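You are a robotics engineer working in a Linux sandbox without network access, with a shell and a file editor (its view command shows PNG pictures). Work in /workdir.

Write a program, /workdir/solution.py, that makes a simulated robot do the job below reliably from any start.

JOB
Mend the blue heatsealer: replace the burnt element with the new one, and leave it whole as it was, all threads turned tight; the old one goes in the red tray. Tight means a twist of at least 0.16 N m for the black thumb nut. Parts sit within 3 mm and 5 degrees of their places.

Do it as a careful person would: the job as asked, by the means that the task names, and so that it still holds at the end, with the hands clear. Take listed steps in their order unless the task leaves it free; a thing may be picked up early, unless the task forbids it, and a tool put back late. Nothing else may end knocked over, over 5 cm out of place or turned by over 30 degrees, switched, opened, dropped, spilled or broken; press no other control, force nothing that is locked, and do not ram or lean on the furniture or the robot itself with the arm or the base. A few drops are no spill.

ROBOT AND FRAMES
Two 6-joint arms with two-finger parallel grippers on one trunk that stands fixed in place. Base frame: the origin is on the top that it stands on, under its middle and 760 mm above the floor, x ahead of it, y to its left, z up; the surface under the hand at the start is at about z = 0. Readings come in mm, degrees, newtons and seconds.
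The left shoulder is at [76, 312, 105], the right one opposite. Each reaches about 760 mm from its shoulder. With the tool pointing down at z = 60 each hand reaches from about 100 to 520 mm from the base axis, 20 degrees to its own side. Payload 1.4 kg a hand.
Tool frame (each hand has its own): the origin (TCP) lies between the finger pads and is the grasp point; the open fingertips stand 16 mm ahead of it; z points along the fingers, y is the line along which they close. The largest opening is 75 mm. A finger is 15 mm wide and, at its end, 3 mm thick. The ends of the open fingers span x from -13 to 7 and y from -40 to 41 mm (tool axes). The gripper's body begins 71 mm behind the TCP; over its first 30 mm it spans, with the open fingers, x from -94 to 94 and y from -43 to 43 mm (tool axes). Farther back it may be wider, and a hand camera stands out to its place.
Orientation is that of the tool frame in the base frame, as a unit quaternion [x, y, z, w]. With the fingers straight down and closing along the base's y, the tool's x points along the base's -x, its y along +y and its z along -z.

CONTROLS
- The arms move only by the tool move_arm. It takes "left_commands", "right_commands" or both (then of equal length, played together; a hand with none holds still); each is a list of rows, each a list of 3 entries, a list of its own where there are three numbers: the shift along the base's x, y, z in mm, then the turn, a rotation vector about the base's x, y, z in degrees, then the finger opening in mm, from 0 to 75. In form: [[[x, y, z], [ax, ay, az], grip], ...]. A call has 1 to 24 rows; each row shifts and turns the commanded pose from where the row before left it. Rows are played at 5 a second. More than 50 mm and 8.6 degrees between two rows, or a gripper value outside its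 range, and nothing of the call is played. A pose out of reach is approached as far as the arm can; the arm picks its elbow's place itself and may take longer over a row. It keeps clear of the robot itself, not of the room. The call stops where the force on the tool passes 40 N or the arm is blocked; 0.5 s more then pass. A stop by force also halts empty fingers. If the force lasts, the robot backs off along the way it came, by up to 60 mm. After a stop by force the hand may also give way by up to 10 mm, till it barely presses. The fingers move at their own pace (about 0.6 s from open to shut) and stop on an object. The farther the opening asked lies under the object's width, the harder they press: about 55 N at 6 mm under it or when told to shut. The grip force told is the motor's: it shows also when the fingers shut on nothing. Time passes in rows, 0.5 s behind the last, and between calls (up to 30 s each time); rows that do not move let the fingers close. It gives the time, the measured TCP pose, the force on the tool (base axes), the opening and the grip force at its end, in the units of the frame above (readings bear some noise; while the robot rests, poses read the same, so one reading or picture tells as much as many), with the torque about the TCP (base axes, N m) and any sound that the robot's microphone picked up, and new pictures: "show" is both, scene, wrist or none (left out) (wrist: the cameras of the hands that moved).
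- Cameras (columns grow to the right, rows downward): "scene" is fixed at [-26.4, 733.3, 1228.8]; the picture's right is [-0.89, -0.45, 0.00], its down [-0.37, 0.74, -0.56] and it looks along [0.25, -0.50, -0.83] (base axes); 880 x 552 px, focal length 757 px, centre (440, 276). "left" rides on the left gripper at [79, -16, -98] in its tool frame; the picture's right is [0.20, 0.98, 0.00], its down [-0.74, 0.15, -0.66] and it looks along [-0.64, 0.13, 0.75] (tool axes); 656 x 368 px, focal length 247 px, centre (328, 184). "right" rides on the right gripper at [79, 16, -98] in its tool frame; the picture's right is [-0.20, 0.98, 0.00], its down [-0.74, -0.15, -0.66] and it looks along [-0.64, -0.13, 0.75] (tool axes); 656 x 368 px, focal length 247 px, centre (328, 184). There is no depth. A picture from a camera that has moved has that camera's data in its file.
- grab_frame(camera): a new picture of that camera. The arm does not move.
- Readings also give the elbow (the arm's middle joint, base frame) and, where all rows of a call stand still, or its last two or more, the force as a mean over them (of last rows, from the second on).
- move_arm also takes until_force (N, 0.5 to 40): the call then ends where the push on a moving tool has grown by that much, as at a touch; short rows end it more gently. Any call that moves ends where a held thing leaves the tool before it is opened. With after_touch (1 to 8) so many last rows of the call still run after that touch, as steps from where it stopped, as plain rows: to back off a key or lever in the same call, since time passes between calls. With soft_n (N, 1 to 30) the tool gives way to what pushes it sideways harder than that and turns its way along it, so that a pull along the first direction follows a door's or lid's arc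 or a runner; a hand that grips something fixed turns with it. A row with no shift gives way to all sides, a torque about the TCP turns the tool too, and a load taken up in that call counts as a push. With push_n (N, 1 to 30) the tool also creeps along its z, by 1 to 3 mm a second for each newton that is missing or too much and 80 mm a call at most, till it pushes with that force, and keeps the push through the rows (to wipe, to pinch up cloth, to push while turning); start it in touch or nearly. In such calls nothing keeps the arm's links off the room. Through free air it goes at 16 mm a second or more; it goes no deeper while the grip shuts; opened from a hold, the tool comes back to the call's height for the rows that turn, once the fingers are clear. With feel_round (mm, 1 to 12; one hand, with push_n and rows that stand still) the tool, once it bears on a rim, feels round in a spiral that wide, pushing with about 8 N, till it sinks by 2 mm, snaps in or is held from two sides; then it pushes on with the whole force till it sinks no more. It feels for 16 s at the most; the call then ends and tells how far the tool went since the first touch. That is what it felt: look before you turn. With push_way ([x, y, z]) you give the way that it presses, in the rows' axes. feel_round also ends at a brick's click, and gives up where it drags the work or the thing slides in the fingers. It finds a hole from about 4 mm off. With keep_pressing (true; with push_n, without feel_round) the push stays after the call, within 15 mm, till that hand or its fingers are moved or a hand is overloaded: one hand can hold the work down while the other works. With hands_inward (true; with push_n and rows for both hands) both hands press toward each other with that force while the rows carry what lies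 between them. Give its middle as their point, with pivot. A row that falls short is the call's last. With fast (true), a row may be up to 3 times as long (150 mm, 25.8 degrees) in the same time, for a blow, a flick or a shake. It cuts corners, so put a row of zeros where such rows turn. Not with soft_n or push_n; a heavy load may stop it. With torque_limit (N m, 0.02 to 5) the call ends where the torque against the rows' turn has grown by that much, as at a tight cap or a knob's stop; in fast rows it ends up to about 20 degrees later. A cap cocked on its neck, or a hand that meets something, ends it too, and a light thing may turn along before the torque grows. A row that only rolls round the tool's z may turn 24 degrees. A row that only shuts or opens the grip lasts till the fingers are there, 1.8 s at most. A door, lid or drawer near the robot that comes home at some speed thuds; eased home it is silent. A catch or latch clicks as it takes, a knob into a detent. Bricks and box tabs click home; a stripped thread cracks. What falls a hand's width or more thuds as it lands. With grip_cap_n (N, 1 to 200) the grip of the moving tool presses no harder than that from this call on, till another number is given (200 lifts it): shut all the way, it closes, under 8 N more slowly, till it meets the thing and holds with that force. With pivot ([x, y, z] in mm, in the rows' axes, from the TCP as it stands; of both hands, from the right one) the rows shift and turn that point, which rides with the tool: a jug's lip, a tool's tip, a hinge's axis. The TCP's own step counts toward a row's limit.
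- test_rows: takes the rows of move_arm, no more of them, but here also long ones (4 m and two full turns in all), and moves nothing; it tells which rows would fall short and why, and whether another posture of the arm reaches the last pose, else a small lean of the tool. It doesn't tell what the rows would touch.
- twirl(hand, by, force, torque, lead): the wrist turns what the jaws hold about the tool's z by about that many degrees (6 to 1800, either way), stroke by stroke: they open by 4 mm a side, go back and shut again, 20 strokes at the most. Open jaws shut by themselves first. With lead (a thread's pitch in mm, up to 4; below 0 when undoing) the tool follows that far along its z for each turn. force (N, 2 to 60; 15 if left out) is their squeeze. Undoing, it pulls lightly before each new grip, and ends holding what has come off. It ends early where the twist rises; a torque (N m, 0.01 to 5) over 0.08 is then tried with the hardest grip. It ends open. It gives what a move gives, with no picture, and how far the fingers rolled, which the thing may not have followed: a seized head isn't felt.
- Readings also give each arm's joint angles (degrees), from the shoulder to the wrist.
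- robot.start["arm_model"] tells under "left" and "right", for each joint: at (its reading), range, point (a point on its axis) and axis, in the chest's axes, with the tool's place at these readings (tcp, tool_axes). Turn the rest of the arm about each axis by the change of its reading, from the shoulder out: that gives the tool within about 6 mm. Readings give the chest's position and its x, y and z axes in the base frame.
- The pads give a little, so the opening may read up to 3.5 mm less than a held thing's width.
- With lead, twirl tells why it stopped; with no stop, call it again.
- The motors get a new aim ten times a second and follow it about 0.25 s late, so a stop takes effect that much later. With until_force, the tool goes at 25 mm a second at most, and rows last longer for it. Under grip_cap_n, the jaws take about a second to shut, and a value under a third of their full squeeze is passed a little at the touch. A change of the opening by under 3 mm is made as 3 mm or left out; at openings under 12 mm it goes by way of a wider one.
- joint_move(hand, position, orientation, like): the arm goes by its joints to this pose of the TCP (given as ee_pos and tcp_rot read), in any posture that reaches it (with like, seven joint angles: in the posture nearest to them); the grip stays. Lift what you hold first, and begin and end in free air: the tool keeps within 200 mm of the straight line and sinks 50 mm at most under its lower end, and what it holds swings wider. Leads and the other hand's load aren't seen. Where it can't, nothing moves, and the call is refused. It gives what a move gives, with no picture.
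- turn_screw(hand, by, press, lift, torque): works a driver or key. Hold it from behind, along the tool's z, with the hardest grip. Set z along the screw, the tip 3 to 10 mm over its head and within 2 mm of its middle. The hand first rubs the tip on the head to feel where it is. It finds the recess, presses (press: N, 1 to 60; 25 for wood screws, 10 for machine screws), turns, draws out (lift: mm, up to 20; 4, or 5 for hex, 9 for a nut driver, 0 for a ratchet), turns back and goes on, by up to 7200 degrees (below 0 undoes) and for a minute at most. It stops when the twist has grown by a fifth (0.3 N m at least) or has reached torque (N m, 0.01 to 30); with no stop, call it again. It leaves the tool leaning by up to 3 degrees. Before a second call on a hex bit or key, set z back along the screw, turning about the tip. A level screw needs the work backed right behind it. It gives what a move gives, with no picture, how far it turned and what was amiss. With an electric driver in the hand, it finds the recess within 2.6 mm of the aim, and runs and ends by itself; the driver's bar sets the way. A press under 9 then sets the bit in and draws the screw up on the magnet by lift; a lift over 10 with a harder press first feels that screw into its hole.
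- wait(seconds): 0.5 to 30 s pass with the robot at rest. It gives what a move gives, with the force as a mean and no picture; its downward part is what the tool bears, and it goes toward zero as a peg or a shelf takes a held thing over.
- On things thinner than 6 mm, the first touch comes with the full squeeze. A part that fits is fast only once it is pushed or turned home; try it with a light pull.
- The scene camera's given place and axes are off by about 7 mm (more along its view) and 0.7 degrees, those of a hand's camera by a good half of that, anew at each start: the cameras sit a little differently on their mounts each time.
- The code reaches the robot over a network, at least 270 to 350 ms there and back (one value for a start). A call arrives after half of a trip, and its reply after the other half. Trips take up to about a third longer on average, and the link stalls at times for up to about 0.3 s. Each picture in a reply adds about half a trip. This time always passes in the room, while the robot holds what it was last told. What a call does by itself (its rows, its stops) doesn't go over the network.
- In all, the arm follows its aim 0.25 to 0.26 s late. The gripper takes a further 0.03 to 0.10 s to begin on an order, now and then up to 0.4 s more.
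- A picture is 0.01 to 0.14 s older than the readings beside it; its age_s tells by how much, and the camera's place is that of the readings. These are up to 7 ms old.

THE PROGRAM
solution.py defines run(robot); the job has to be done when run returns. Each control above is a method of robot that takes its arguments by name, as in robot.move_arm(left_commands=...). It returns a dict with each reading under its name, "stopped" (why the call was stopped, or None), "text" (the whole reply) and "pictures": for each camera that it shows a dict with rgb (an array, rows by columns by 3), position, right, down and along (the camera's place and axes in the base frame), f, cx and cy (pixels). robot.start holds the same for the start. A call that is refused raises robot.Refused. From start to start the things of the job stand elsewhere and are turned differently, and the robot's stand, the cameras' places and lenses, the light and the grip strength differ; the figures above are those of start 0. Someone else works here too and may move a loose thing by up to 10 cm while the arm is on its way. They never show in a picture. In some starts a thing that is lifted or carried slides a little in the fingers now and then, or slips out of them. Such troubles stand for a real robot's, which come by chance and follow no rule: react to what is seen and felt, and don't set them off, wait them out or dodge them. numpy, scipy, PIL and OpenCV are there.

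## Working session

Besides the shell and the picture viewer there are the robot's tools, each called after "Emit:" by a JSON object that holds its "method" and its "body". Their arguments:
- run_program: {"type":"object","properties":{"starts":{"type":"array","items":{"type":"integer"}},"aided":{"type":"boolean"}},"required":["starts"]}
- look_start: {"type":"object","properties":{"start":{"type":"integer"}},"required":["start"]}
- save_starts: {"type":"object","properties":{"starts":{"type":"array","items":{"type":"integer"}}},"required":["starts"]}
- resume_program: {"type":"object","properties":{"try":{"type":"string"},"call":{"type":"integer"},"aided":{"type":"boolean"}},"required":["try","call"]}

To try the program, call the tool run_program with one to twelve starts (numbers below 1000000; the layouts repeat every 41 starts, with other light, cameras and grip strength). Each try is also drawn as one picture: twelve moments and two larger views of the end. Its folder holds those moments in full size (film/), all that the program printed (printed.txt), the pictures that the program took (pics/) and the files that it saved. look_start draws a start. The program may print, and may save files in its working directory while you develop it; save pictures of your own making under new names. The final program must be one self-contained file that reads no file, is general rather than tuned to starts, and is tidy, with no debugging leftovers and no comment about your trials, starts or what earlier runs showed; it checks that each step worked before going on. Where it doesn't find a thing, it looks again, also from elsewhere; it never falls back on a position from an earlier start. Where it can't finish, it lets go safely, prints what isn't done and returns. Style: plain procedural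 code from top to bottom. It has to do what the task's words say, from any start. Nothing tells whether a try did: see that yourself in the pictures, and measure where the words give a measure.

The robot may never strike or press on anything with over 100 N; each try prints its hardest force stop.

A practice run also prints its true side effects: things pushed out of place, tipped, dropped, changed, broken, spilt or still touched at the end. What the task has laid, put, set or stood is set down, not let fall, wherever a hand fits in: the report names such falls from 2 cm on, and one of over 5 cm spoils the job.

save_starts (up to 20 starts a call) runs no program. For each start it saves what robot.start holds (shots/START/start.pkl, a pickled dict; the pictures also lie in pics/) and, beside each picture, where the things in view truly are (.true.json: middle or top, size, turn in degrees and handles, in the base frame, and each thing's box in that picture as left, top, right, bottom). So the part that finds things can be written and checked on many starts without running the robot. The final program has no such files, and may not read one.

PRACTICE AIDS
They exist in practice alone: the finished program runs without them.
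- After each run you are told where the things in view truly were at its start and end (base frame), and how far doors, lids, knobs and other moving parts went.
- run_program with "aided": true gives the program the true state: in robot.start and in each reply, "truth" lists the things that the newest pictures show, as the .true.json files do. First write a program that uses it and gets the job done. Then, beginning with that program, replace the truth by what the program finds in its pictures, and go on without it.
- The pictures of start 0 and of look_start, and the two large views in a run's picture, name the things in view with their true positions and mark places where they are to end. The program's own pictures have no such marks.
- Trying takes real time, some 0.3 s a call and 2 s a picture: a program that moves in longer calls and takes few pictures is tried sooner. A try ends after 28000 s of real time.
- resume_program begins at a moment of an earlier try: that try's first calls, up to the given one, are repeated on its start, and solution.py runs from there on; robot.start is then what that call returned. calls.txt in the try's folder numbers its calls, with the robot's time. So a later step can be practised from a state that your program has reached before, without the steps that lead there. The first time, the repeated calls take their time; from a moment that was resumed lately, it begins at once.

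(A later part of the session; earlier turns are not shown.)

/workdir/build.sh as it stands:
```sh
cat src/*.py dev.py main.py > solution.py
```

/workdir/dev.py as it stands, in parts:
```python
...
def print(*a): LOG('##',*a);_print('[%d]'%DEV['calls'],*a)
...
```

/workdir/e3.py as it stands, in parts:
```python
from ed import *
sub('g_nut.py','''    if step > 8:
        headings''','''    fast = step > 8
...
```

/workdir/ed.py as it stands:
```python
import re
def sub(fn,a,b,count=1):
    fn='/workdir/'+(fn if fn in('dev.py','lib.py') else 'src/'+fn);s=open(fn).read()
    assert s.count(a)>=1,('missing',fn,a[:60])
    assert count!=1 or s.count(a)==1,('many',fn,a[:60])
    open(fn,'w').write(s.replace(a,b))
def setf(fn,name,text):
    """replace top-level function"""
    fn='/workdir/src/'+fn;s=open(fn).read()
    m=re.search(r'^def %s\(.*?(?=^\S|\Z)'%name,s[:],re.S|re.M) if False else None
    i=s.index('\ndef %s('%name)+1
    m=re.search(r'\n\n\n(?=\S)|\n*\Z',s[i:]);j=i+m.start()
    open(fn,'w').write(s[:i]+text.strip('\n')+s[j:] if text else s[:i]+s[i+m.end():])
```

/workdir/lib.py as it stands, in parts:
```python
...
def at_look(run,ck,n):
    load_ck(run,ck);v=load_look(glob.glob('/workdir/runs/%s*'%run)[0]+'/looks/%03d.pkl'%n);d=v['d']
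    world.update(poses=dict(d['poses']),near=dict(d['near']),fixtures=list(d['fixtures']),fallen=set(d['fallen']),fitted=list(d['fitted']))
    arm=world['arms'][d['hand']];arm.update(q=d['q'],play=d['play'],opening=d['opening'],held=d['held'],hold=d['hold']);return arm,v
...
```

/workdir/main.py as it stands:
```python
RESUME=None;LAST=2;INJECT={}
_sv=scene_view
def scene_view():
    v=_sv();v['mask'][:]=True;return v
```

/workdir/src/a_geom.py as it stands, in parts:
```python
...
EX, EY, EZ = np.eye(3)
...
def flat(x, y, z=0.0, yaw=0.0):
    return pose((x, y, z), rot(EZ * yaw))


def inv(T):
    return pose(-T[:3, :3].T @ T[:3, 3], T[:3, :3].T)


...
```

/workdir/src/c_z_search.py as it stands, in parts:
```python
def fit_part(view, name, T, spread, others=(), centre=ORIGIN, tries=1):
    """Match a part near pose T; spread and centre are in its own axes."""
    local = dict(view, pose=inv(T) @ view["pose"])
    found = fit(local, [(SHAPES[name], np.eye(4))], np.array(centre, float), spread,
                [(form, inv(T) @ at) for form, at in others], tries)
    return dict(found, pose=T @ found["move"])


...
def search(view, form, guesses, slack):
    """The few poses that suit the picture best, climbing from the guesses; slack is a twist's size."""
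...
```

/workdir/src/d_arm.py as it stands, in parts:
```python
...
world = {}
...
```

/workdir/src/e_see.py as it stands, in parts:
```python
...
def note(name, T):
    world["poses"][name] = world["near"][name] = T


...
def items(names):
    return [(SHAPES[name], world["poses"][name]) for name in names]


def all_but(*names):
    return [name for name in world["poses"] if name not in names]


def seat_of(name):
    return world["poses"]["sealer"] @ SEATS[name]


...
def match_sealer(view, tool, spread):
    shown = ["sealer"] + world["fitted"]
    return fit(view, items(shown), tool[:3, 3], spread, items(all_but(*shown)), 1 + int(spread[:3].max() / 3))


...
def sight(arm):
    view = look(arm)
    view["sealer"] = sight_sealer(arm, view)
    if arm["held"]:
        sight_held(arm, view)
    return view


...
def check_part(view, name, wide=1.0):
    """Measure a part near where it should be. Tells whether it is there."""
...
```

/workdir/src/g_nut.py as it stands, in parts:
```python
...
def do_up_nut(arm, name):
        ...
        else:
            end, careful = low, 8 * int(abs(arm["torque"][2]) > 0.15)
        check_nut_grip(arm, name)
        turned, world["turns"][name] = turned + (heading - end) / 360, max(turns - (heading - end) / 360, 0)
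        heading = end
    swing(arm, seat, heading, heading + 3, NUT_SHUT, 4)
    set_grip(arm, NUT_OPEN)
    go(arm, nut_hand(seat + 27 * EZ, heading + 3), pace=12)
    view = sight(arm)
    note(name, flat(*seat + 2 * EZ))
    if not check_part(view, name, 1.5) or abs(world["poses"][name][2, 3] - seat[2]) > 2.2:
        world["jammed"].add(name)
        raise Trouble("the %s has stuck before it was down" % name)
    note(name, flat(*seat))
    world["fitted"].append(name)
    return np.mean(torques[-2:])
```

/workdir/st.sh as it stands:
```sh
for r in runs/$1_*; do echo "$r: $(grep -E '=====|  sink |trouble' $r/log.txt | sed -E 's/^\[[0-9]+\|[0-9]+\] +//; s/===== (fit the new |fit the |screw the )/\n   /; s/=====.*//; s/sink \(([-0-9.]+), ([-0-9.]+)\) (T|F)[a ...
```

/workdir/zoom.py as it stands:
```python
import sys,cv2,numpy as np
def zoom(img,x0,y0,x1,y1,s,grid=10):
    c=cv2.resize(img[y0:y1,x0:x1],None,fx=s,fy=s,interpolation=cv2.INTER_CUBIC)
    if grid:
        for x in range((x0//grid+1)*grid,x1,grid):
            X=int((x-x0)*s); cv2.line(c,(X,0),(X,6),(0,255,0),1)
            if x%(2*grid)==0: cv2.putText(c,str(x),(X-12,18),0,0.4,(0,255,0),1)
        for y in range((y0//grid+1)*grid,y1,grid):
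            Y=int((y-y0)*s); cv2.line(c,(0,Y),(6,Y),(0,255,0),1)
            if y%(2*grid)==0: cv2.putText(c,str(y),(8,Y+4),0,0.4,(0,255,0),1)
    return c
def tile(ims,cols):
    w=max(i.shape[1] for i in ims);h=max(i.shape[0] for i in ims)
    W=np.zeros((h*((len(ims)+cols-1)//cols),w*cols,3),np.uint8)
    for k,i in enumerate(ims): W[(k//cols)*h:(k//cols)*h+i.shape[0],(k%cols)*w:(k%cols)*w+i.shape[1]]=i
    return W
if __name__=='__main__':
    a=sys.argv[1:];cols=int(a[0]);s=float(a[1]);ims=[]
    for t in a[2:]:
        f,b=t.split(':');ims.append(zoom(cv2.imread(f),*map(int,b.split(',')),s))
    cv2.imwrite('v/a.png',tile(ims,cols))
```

```bash
cd /workdir; for r in runs/036_*; do echo $r; head -9 $r/log.txt | cut -c1-170 | tail -7; done; sh st.sh 033; grep -B12 -A14 "frame slipped" runs/033_start17/log.txt | cut -c1-220
```

```text
runs/036_start100
[0|0]   search_sealer None
[2|5]   search_sealer (array([351., -18.,  -7.]), np.float64(91.2)) {3s cpu}
[4|10]   mount right [ 5.6 -0.6 -4.6 -0.1 -0.1  0.1] 0.79 / start (array([ 5.4, -0.6, -4.3, -0.1, -0. ,  0.1]), np.float64(0.99))
[5|12]   look 2 sealer sp 12.0 [ 1.5  0.3 -1.3 -1.2  1.5 -0.1] 0.90 n612
[7|16]   look 3 sealer sp 5.1 [ 1.8 -0.6  2.2 -0.2  0.3  0.1] 0.92 n645
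[9|21]   look 4 sealer sp 3.4 [ 0.1 -0.4 -0.3  0.1 -0.   0.1] 0.91 n546
[11|25]   look 5 sealer sp 4.1 [-0.2  0.7 -0.7 -0.2 -0.3 -0.1] 0.86 n507
runs/036_start104
[0|0]   search_sealer None
[2|5]   search_sealer (array([348.,  78.,  -9.]), np.float64(89.5)) {3s cpu}
[4|12]   mount right [-2.5  0.6 -4.6 -0.3 -0.2  0. ] 0.86 / start (array([-2.5,  0.5, -4.6, -0.3, -0.2, -0. ]), np.float64(0.96))
[5|13]   look 2 sealer sp 12.0 [ 5.9  4.1  0.4 -0.7  1.4  0.1] 0.90 n535
[7|17]   look 3 sealer sp 4.6 [-0.2  0.2  1.2  0.2 -0.7 -0.1] 0.92 n615
[9|22]   look 4 sealer sp 3.5 [ 2.   0.4  0.9 -0.1  0.5 -0.3] 0.93 n577
[11|26]   look 5 sealer sp 7.3 [-1.9  1.1 -3.4 -0.5 -0.4 -0. ] 0.87 n474
runs/036_start129
[0|0]   search_sealer None
[2|5]   search_sealer (array([339.,  46.,   8.]), np.float64(93.6)) {3s cpu}
[4|11]   mount right [ 1.9 -3.4  4.3  0.4 -0.2  0. ] 0.75 / start (array([ 2.1, -3.6,  3.7,  0.2, -0.1, -0. ]), np.float64(0.89))
[5|12]   look 2 sealer sp 12.0 [ 7.7 -3.6  3.1  0.7  0.5 -0.1] 0.91 n587
[7|17]   look 3 sealer sp 4.9 [ 1.7 -1.4  0.6 -0.3  0.5 -0. ] 0.91 n656
[9|21]   look 4 sealer sp 3.8 [ 0.5 -2.1  0.1  0.3 -0.5 -0.2] 0.92 n560
[11|25]   look 5 sealer sp 4.8 [-5.2 -1.1 -1.6 -0.5 -0.5  0. ] 0.91 n512
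runs/036_start25
[0|0]   search_sealer None
[2|5]   search_sealer (array([404.,  80.,   4.]), np.float64(86.7))
[4|11]   mount right [-1.2 -1.3  4.9 -0.   0.2  0.1] 0.75 / start (array([-1.2, -1.5,  4.8, -0.1,  0.2,  0.1]), np.float64(0.99))
[5|12]   look 2 sealer sp 12.0 [ 2.7  0.9  1.3  0.4  1.8 -0. ] 0.91 n570
[7|16]   look 3 sealer sp 4.8 [-2.5 -1.6  1.9  1.2 -0.9 -0.1] 0.91 n618
[9|20]   look 4 sealer sp 5.5 [ 2.7  0.2 -2.1 -0.3  1.  -0.8] 0.93 n509
[11|24]   look 5 sealer sp 5.6 [ 2.3 -1.9 -1.9 -0.3 -0.4  0.2] 0.93 n348
runs/036_start26
[0|0]   search_sealer None
[2|6]   search_sealer (array([403.,  36.,   8.]), np.float64(86.5)) {3s cpu}
[4|11]   mount right [ 1.   1.7  3.6 -0.2 -0.1  0.2] 0.95 / start (array([ 1. ,  1.7,  3.6, -0.2, -0.1,  0.1]), np.float64(0.94))
[5|13]   look 2 sealer sp 12.0 [ 1.9 -3.   2.3  2.2  1.9  0.1] 0.92 n604
[7|17]   look 3 sealer sp 4.3 [-3.6 -0.7  1.3  1.  -1.  -0.2] 0.94 n625
[9|22]   look 4 sealer sp 3.6 [ 0.7  0.1  0.8 -0.4  0.2 -0.7] 0.94 n530
[11|26]   look 5 sealer sp 7.5 [ 3.5 -2.5  0.  -0.6 -0.5  0.1] 0.93 n396
runs/036_start8
[0|0]   search_sealer None
[2|5]   search_sealer (array([350., -47.,  10.]), np.float64(88.7)) {3s cpu}
[4|11]   mount right [-3.8 -0.8  1.5  0.1 -0.2 -0.3] 0.93 / start (array([-4. , -0.7,  2.1,  0.2, -0.2, -0.2]), np.float64(0.96))
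[5|13]   look 2 sealer sp 12.0 [  0.8 -10.3   5.7   3.   -1.3   0.1] 0.95 n627
[7|17]   look 3 sealer sp 4.1 [-4.2  3.3 -1.4  0.2 -0.3  0.2] 0.92 n644
[9|22]   look 4 sealer sp 3.7 [-0.1  0.1 -0.  -0.1 -0.3  0. ] 0.95 n558
[11|26]   look 5 sealer sp 4.6 [-0.6 -1.1  0.6 -0.3 -0.2  0.2] 0.94 n529
runs/033_start12:  element T7 T5 T9 cover T8 T10 T4 frame T9 T6 T14 end nut on T5 T2 hinge nut on T5 T2 
runs/033_start13:  element T6 T6 T6 cover T48 T9 T4 frame T10 T10 T10 end nut on T6 T4 hinge nut on T6 T2 
runs/033_start15:  element T7 T6 T6 cover T7 T8 T4 frame T8 T5 T13 end nut on T10 T4 hinge nut on T5 T4 
runs/033_start17:  !! the end nut slipped out of the fingers !! the frame slipped out of the fingers element T6 T10 T9 cover T22 T9 T4 frame T9 T9 T12 end nut on T6 T3 hinge nut on T6 T2 
runs/033_start19:  element T9 T7 T10 cover T48 T10 T4 frame T10 T8 T13 end nut on T5 T3 hinge nut on T5 T4 
runs/033_start20:  element T8 T8 T6 cover T9 T7 T4 frame T8 T5 T14 end nut on T9 T4 hinge nut on T6 T3 
runs/033_start21:  element T5 T8 T5 cover T8 T8 T4 frame T37 T8 T13 end nut on T8 T4 hinge nut on T8 T2 
runs/033_start23:  element T8 T7 T5 cover T22 T10 T4 frame T9 T9 T12 end nut on T7 T1 hinge nut on T9 T1 
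runs/033_start24:  element T7 T9 T9 cover T24 T9 T4 frame T6 T8 T12 end nut on T8 T2 hinge nut on T50 T4 
runs/033_start25:  !! the right hand cannot reach where it has to !! the right hand cannot reach where it has to !! the right hand cannot reach where it has to !! the right hand cannot reach where it has to !! the right hand cannot reach where it has to !! the right hand cannot reach where it has to !! the right hand cannot reach where it has to !! the right hand cannot reach where it has to 
runs/033_start26:  !! the right hand cannot reach where it has to !! the right hand cannot reach where it has to !! the right hand cannot reach where it has to !! the right hand cannot reach where it has to !! the right hand cannot reach where it has to !! the right hand cannot reach where it has to !! the right hand cannot reach where it has to !! the right hand cannot reach where it has to 
runs/033_start28:  element T7 T8 T7 cover T9 T9 T4 frame T10 T7 T14 end nut on T6 T4 hinge nut on T8 T4 
[146|353]     held hinge nut 0.93 n38 (184.5 95.1 11.4|-0.1 0.1 -168.0) slid [-0.2  0.1  0.1 -0.   0.  -0. ] [([304.0, 224.0, 19.0], -174.0, 0), ([394.0, -153.0, 8.0], -19.0, 0)]
[151|361]   look 25 sealer sp 2.3 [ 0.1  0.  -0.  -0.  -0.3 -0.1] 0.80 n140
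[151|361]     check hinge nut True 0.81 n51 (185.4 96.0 0.4|-0.4 0.0 -168.2) [([304.0, 225.0, 8.0], -174.0, 0), ([394.0, -153.0, 8.0], -19.0, 0)]
[151|361] == checkpoint 3 call 151 look 25
[151|361] ===== take the frame off
[151|361]   plan 4
[152|368]   grip frame x -50 pitch 20 at (0.0 0.0 62.0|0.0 0.0 0.0)
[154|374]   look 26 sealer sp 2.5 [0.6 0.7 0.4 0.2 0.1 0.1] 0.92 n482
[154|374]     check frame True 1.00 n267 (0.3 -0.0 61.6|0.4 -0.2 0.0) [([400.0, 38.0, 68.0], -90.0, 0)]
[156|376]   look 27 sealer sp 2.0 [ 0.5 -0.3  0.8  0.   0.1 -0.1] 0.95 n491
[156|376]     check frame True 0.95 n234 (0.2 -0.0 61.6|0.3 -0.2 0.0) [([400.0, 38.0, 68.0], -90.0, 0)]
[162|384]    <stopped in row 1 (right hand): the held thing left the tool; the commanded pose is now the measured one>
[162|384] ## trouble: the frame slipped out of the fingers
[166|391]   look 28 sealer sp 2.4 [-0.4  0.3  0.2  0.2 -0.2 -0. ] 0.79 n375
[166|391]     SEARCH frame None [([400.0, 37.0, 68.0], -90.0, 0)]
[168|397]   look 29 sealer sp 2.2 [ 0.  -0.1  0.1  0.  -0.2  0. ] 0.70 n284
[168|397]     SEARCH frame (-0.4 -0.5 61.4|0.1 0.2 179.9) [([400.0, 37.0, 68.0], -90.0, 0)] {4s cpu}
[170|405]   look 30 sealer sp 2.1 [-1.   0.   1.   0.2 -0.2 -0. ] 0.91 n301
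[170|405]     SEARCH frame (-0.6 -0.3 61.6|0.3 0.2 -0.1) [([400.0, 37.0, 68.0], -90.0, 0)] {3s cpu}
[170|405]   grip frame x -50 pitch 20 at (-0.6 -0.3 61.6|0.3 0.2 -0.1)
[172|411]   look 31 sealer sp 2.1 [ 0.4  0.1  0.  -0.   0.4 -0.1] 0.85 n232
[172|411]     check frame True 0.97 n263 (-0.6 -0.3 61.4|0.4 -0.2 0.0) [([400.0, 37.0, 68.0], -90.0, 0)]
[172|411]   grip frame x -50 pitch 20 at (-0.6 -0.3 61.4|0.4 -0.2 0.0)
[174|414]   look 32 sealer sp 1.8 [ 0.5  0.2  0.3  0.1  0.3 -0. ] 0.86 n234
[174|414]     check frame True 0.96 n268 (-0.5 -0.4 61.2|0.3 -0.1 0.0) [([400.0, 37.0, 68.0], -90.0, 0)]
[176|417]   look 33 sealer sp 1.8 [ 0.2 -0.3  0.7  0.1  0.3  0. ] 0.91 n261
[176|417]     check frame True 0.95 n275 (-0.6 -0.3 61.4|-0.0 -0.1 0.0) [([400.0, 37.0, 68.0], -90.0, 0)]
```

```bash
cd /workdir; for s in 12 21; do grep -B16 -A1 "is tight" runs/033_start$s/log.txt | cut -c1-150; done; echo; for r in runs/033_*; do grep -B4 "is tight" $r/log.txt | grep swing | sed -E 's/.* M (-?[0-9.]+).*/\1/' | tr '\n' ' '; echo; done
```

```text
[457|853]       swing -58>122 open [ 2.2  0.6 -1.2 -0.1] F [1.3 0.3 1.1] M -0.03 o 34.2 {1 calls}
[461|862]       swing 122>-58 shut [0.  0.1 0.5 0.4] F [-0.1  0.5  0.1] M 0.01 o 24.1 {2 calls}
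[462|866]       swing -58>122 open [ 2.1  0.  -2.3 -0.2] F [1.  0.5 0.6] M -0.04 o 34.0 {1 calls}
[466|875]       swing 122>-58 shut [0.3 0.2 0.3 0.6] F [ 0.3  0.3 -0.1] M 0.15 o 24.1 {2 calls}
[467|879]       swing -58>122 open [ 2.   0.3 -1.4 -0.5] F [-0.1 -0.3  0. ] M 0.01 o 34.0 {1 calls}
[469|882]    <stopped in row 5 (right hand): the torque grew by the amount asked; the commanded pose is now the measured one>
[469|882]       swing 122>-58 shut [ -0.3  -0.8  -1.2 163.2] F [1.2 0.8 1.7] M -0.05 o 24.1 {1 calls}
[470|883]       swing 105>101 shut [-0.2 -1.  -0.9  1.9] F [ 1.1 -1.1 -2.9] M 0.17 o 24.1 {1 calls}
[471|885]       swing 101>97 shut [-0.3 -0.7 -1.2  2.4] F [ 1.2 -1.  -1.9] M 0.27 o 24.1 {1 calls}
[472|886]       swing 97>93 shut [-0.2 -1.1 -1.1  2.6] F [ 0.6 -1.7 -3.7] M 0.33 o 24.1 {1 calls}
[473|887]       swing 93>89 shut [-0.2 -1.4 -1.1  2.7] F [ 0.8 -1.9 -5.1] M 0.32 o 24.1 {1 calls}
[474|888]       swing 89>85 shut [-0.5 -1.2 -1.2  3.2] F [ 0.4 -1.4 -3.8] M 0.35 o 24.1 {1 calls}
[475|889]       swing 85>81 shut [-0.6 -1.3 -1.6  3.6] F [-0.6 -1.2  0.2] M 0.38 o 24.3 {1 calls}
[476|890]       swing 81>84 shut [-0.6 -1.  -1.7  0.5] F [-1.7 -0.6 -3. ] M 0.07 o 24.3 {1 calls}
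[479|893]   look 83 sealer sp 1.9 [-0.4 -0.6 -0.2  0.1 -0.2 -0. ] 0.95 n374
[479|893]     check end nut True 0.96 n57 (-115.2 0.5 66.7|-0.7 0.4 -89.6) [([303.0, 224.0, 8.0], -92.0, 0), ([399.0, -76.0, 73.0], -48.0, 0)]
[479|893] ## the end nut is tight at a reading of 0.36 N m
[479|893] == checkpoint 10 call 479 look 83
--
[558|1062]       swing 46>-74 shut [-0.4 -0.3  0.1  0.1] F [-2.6 -0.6  2.8] M 0.06 o 24.1 {1 calls}
[559|1064]       swing -74>46 open [-0.2 -0.6 -0.1  0. ] F [ 1.8 -0.2  0. ] M 0.01 o 34.0 {1 calls}
[560|1070]       swing 46>-74 shut [-0.4 -0.2  0.7  0.9] F [ 1.3 -0.6  3.7] M 0.08 o 24.1 {1 calls}
[561|1072]       swing -74>46 open [ 1.4 -0.9  1.2 -0. ] F [0.9 0.2 0.1] M -0.01 o 34.0 {1 calls}
[563|1076]    <stopped in row 4 (left hand): the torque grew by the amount asked; the commanded pose is now the measured one>
[563|1076]       swing 46>-74 shut [  0.3   0.6   0.2 105.4] F [-0.8  0.2  0.6] M -0.07 o 24.1 {1 calls}
[564|1077]       swing 32>28 shut [-0.1 -0.3 -0.   1.9] F [-1.   0.5 -0.8] M 0.13 o 24.1 {1 calls}
[565|1078]       swing 28>24 shut [-0.3 -0.7 -0.1  2.1] F [-0.6  0.7 -1.8] M 0.25 o 24.1 {1 calls}
[566|1079]       swing 24>20 shut [-0.3 -0.5 -0.1  2.2] F [-0.8  0.5 -1.7] M 0.29 o 24.1 {1 calls}
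[567|1080]       swing 20>16 shut [-0.3 -0.5  0.1  2.6] F [ 0.1 -0.6 -0.1] M 0.27 o 24.1 {1 calls}
[568|1081]       swing 16>12 shut [-0.3 -0.6 -0.1  2.8] F [-2.4 -0.5 -1. ] M 0.31 o 24.1 {1 calls}
[569|1082]       swing 12>8 shut [-0.3 -0.4  0.1  3.1] F [ 0.4  1.5 -0.3] M 0.34 o 24.1 {1 calls}
[570|1083]       swing 8>4 shut [-0.4 -0.5 -0.   3.2] F [-1.7 -0.1 -1. ] M 0.38 o 24.1 {1 calls}
[571|1084]       swing 4>7 shut [-0.2  0.  -1.  -0.4] F [ 0.5 -2.3  0.9] M 0.25 o 24.1 {1 calls}
[574|1088]   look 96 sealer sp 2.0 [-0.   0.1  0.1  0.1  0.   0.1] 0.87 n314
[574|1088]     check hinge nut True 0.95 n60 (113.7 1.8 66.8|-0.2 0.8 -89.6) [([400.0, 152.0, 73.0], -67.0, 0), ([399.0, -76.0, 73.0], -48.0, 0)]
[574|1088] ## the hinge nut is tight at a reading of 0.36 N m
[574|1088] == checkpoint 11 call 574 look 96
[489|863]       swing 126>-54 shut [1.7 0.2 0.6 0.2] F [-1.6 -0.1 -0.3] M 0.05 o 24.2 {1 calls}
[490|866]       swing -54>126 open [ 0.3  0.6 -0.2 -0. ] F [0.7 0.4 0. ] M 0.00 o 34.2 {1 calls}
[491|870]       swing 126>-54 shut [ 1.  -0.1  0.4  0.2] F [0.1 1.5 1.9] M 0.03 o 24.2 {1 calls}
[492|873]       swing -54>126 open [ 1.8 -0.  -0.2 -0.2] F [ 1.1 -0.3  1.1] M -0.04 o 34.1 {1 calls}
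[497|883]       swing 126>-54 shut [ 1.7 -0.1  0.5  0.5] F [-0.9 -0.6  1.6] M 0.05 o 24.2 {2 calls}
[498|886]       swing -54>126 open [ 0.9  0.2 -2.8  0. ] F [-1.2 -0.5 -0.8] M -0.01 o 34.1 {1 calls}
[504|898]       swing 126>-54 shut [1.1 0.3 0.9 0.4] F [1.7 0.5 1.7] M 0.06 o 24.2 {2 calls}
[505|901]       swing -54>126 open [ 2.7  1.7 -0.9 -0.1] F [0.1 0.1 0.1] M -0.01 o 34.1 {1 calls}
[509|907]    <stopped in row 6 (right hand): the torque grew by the amount asked; the commanded pose is now the measured one>
[509|907]       swing 126>-54 shut [ -0.5   0.4   0.8 155. ] F [-0.6 -0.1  0.8] M -0.06 o 24.2 {1 calls}
[510|908]       swing 101>97 shut [-0.3  0.1  0.5  2.4] F [ 0.  -0.6 -0.5] M 0.17 o 24.2 {1 calls}
[511|909]       swing 97>93 shut [-0.2  0.2  0.9  2.8] F [ 1.7 -1.2  0.2] M 0.31 o 24.2 {1 calls}
[512|910]       swing 93>89 shut [-0.1 -0.   1.   2.9] F [ 2.7 -0.7  1.5] M 0.38 o 24.2 {1 calls}
[513|911]       swing 89>92 shut [ 0.1  0.2 -0.  -0.1] F [-0.5  0.4  2.8] M -0.05 o 24.2 {1 calls}
[516|915]   look 84 sealer sp 2.0 [ 0.5 -0.9 -0.3 -0.1 -0.1 -0. ] 0.97 n447
[516|915]     check end nut True 0.89 n52 (-115.0 0.2 66.7|-0.8 0.2 -89.8) [([304.0, 225.0, 8.0], -90.0, 0), ([400.0, -76.0, 73.0], -42.0, 0)]
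[516|915] ## the end nut is tight at a reading of 0.34 N m
[516|915] == checkpoint 10 call 516 look 84
--
[618|1108]       swing 31>27 shut [0.8 0.4 0.3 0.8] F [ 1.7 -1.2 -1.8] M 0.08 o 24.2 {1 calls}
[619|1109]       swing 27>23 shut [0.7 0.3 0.3 0.9] F [ 1.  -0.7 -3.6] M 0.10 o 24.2 {1 calls}
[620|1110]       swing 23>19 shut [ 0.5 -0.2  0.3  0.9] F [-0.2 -0.5 -1.4] M 0.04 o 24.2 {1 calls}
[621|1111]       swing 19>15 shut [ 0.4 -0.  -0.1  1.1] F [-0.3  0.4  1.2] M 0.07 o 24.2 {1 calls}
[622|1115]       swing 15>-72 shut [-0.1 -0.7  0.1  1.1] F [ 0.5 -0.8  2.2] M 0.08 o 24.2 {1 calls}
[623|1118]       swing -72>48 open [ 0.8  0.1 -0.2  0.6] F [1.1 0.2 0.6] M -0.04 o 34.1 {1 calls}
[624|1120]    <stopped in row 6 (left hand): the torque grew by the amount asked; the commanded pose is now the measured one>
[624|1120]       swing 48>-72 shut [  0.7   0.4   1.  100.3] F [-0.5  0.3  0.5] M -0.05 o 24.2 {1 calls}
[625|1121]       swing 28>24 shut [ 0.3 -0.1  0.9  2. ] F [ 1.3 -1.3  1.1] M 0.22 o 24.2 {1 calls}
[626|1122]       swing 24>20 shut [ 0.4 -0.1  0.9  2.4] F [ 0.3 -1.4 -2.1] M 0.24 o 24.2 {1 calls}
[627|1124]       swing 20>16 shut [ 0.4 -0.2  0.9  2.7] F [ 0.7 -0.1 -2.4] M 0.30 o 24.2 {1 calls}
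[628|1124]       swing 16>12 shut [ 0.4 -0.1  0.9  2.7] F [ 0.5 -1.5  0.5] M 0.30 o 24.2 {1 calls}
[629|1126]       swing 12>8 shut [ 0.3 -0.1  0.9  3.1] F [-0.4 -0.7 -0.8] M 0.42 o 24.2 {1 calls}
[630|1126]       swing 8>11 shut [ 0.4  0.3  0.1 -0.2] F [ 0.8 -1.4  1. ] M 0.27 o 24.2 {1 calls}
[633|1130]   look 97 sealer sp 2.0 [-0.1  0.1 -0.2 -0.   0.1  0.1] 0.81 n301
[633|1130]     check hinge nut True 0.95 n59 (113.9 1.6 66.8|-0.2 0.8 -89.8) [([400.0, 152.0, 73.0], -63.0, 0), ([400.0, -76.0, 73.0], -42.0, 0)]
[633|1130] ## the hinge nut is tight at a reading of 0.36 N m
[633|1130] == checkpoint 11 call 633 look 97

0.38 0.07 0.38 0.25 
0.37 -0.01 0.45 0.27 
0.44 0.00 0.38 0.32 
0.37 0.26 0.39 -0.12 
0.41 0.03 0.46 0.18 
0.38 -0.02 0.40 0.07 
0.38 -0.05 0.42 0.27 
0.37 0.31 0.37 -0.04 
0.43 -0.04 0.42 0.01 


0.35 -0.09 0.35 0.03 
```

```bash
cd /workdir; cat > t42.py <<'E'
from lib import *
import re
for r in sorted(glob.glob('runs/033_*')+glob.glob('runs/024_*')):
    L=open(r+'/log.txt').read().split('\n')
    turned=0;out=[]
    for i,l in enumerate(L):
        if '=====' in l: turned=0
        m=re.search(r'swing (-?\d+)>(-?\d+) shut \[ *(\S+) +(\S+) +(\S+) +([-0-9.]+)',l)
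        if m: turned+=(int(m[1])-int(m[2])-float(m[6]))/360
        if 'is tight' in l:
            n=int(re.search(r'look (\d+)',[x for x in L[i-4:i] if ' look ' in x][-1])[1]);name='end nut' if 'end nut' in l else 'hinge nut'
            arm,v=at_look(r[5:],'end',n)
            tool=v['pose']@inv(arm['mount'])
            f=match_sealer(v,tool,np.array([2,2,2,.5,.5,.5]));v['pose']=inv(f['move'])@v['pose']
            seat=seat_of(name)[:3,3];res=[]
            for z0 in (2,):
              for sp in ([4.5,4.5,2.25,2.25,2.25,1.5],[.3,.3,3,.5,.5,1]):
                f=fit_part(v,name,flat(*seat+z0*EZ),sp,items(all_but(name)),tries=2);res.append('%.1f(%.2f)'%(f['pose'][2,3]-seat[2],f['share']))
            out.append('%.2f turns %s %s'%(turned,re.search(r'([-0-9.]+)\|',L[i-1].split('(')[1])[1],res))
    print(r,out)
E
python t42.py
```

```text
runs/024_start0 ["6.07 turns 66.9 ['1.9(0.91)', '0.0(0.73)']", "6.05 turns 66.7 ['1.3(0.94)', '-0.2(0.88)']"]
runs/024_start11 ["6.05 turns 66.9 ['1.9(0.94)', '0.4(0.89)']", "6.05 turns 66.1 ['1.1(0.94)', '-0.1(0.89)']"]
runs/024_start14 ["6.06 turns 66.4 ['1.4(0.90)', '0.1(0.88)']", "6.06 turns 66.4 ['1.2(0.95)', '-0.3(0.89)']"]
runs/024_start16 ["6.05 turns 66.2 ['1.1(0.91)', '0.3(0.87)']", "6.05 turns 66.8 ['1.8(0.89)', '0.8(0.80)']"]
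runs/024_start22 ["6.05 turns 66.0 ['1.0(0.97)', '-0.0(0.94)']"]
runs/024_start27 ["6.06 turns 66.3 ['1.3(0.91)', '0.5(0.90)']", "6.07 turns 66.2 ['1.2(0.96)', '0.2(0.95)']"]
runs/024_start29 ["6.10 turns 66.2 ['1.3(0.92)', '0.7(0.89)']", "6.12 turns 66.7 ['1.8(0.92)', '-0.1(0.82)']"]
runs/024_start31 ["6.04 turns 66.3 ['1.3(0.95)', '0.7(0.93)']", "6.05 turns 67.0 ['2.0(0.94)', '0.1(0.90)']"]
runs/024_start32 ["6.07 turns 66.5 ['1.5(0.89)', '-0.4(0.87)']", "6.07 turns 66.4 ['1.4(0.95)', '-0.0(0.95)']"]
runs/024_start33 ["6.09 turns 66.2 ['1.1(0.95)', '0.6(0.94)']", "6.09 turns 66.6 ['1.8(0.99)', '0.4(0.81)']"]
runs/024_start36 ["6.05 turns 66.0 ['1.1(0.96)', '0.6(0.94)']", "6.05 turns 66.5 ['1.6(0.97)', '-0.4(0.93)']"]
runs/024_start7 ["6.06 turns 66.8 ['1.8(0.82)', '-0.1(0.75)']", "6.07 turns 66.4 ['1.5(0.96)', '0.7(0.95)']"]
runs/033_start12 ["6.05 turns 66.7 ['1.5(0.96)', '0.4(0.91)']", "6.05 turns 66.8 ['1.8(0.95)', '-0.1(0.86)']"]
runs/033_start13 ["6.05 turns 66.5 ['1.5(0.90)', '-0.3(0.85)']", "6.04 turns 66.4 ['1.2(0.91)', '-0.1(0.88)']"]
runs/033_start15 ["6.08 turns 65.9 ['0.9(0.93)', '0.5(0.93)']", "6.05 turns 66.8 ['1.7(0.96)', '0.7(0.92)']"]
runs/033_start17 ["6.06 turns 66.4 ['1.5(0.96)', '0.8(0.91)']", "6.09 turns 66.7 ['1.6(0.96)', '0.3(0.89)']"]
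runs/033_start19 ["6.03 turns 66.0 ['1.0(0.92)', '0.3(0.91)']", "6.05 turns 66.7 ['1.5(0.97)', '0.9(0.95)']"]
runs/033_start20 ["6.09 turns 66.0 ['1.1(0.95)', '0.8(0.97)']", "6.02 turns 66.8 ['1.8(0.97)', '-0.2(0.80)']"]
runs/033_start21 ["6.06 turns 66.7 ['1.7(0.89)', '0.8(0.89)']", "6.03 turns 66.8 ['1.8(0.95)', '0.2(0.86)']"]
runs/033_start23 ["6.12 turns 66.6 ['1.5(0.90)', '0.1(0.83)']", "6.06 turns 66.4 ['1.4(0.94)', '0.1(0.95)']"]
runs/033_start24 ["6.05 turns 66.4 ['1.4(0.89)', '0.1(0.90)']", "5.99 turns 66.9 ['1.9(0.90)', '0.5(0.86)']"]
runs/033_start25 []
runs/033_start26 []
runs/033_start28 ["6.09 turns 66.0 ['1.1(0.94)', '0.6(0.92)']", "6.04 turns 66.5 ['1.4(0.94)', '0.2(0.90)']"]
```

```bash
cd /workdir; python - <<'E'
from ed import *
sub('g_nut.py','''    view = sight(arm)
    note(name, flat(*seat + 2 * EZ))
    if not check_part(view, name, 1.5) or abs(world["poses"][name][2, 3] - seat[2]) > 2.2:
''','''    found = fit_part(sight(arm), name, flat(*seat + 2 * EZ), [0.3, 0.3, 3, 0.5, 0.5, 1], items(all_but(name)), tries=2)
    if found["share"] < 0.55 or found["pose"][2, 3] > seat[2] + 2.5:
''')
E
echo 'RESUME=None;LAST=99;INJECT={}' > main.py; sh build.sh
```

```text
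(no output)
```

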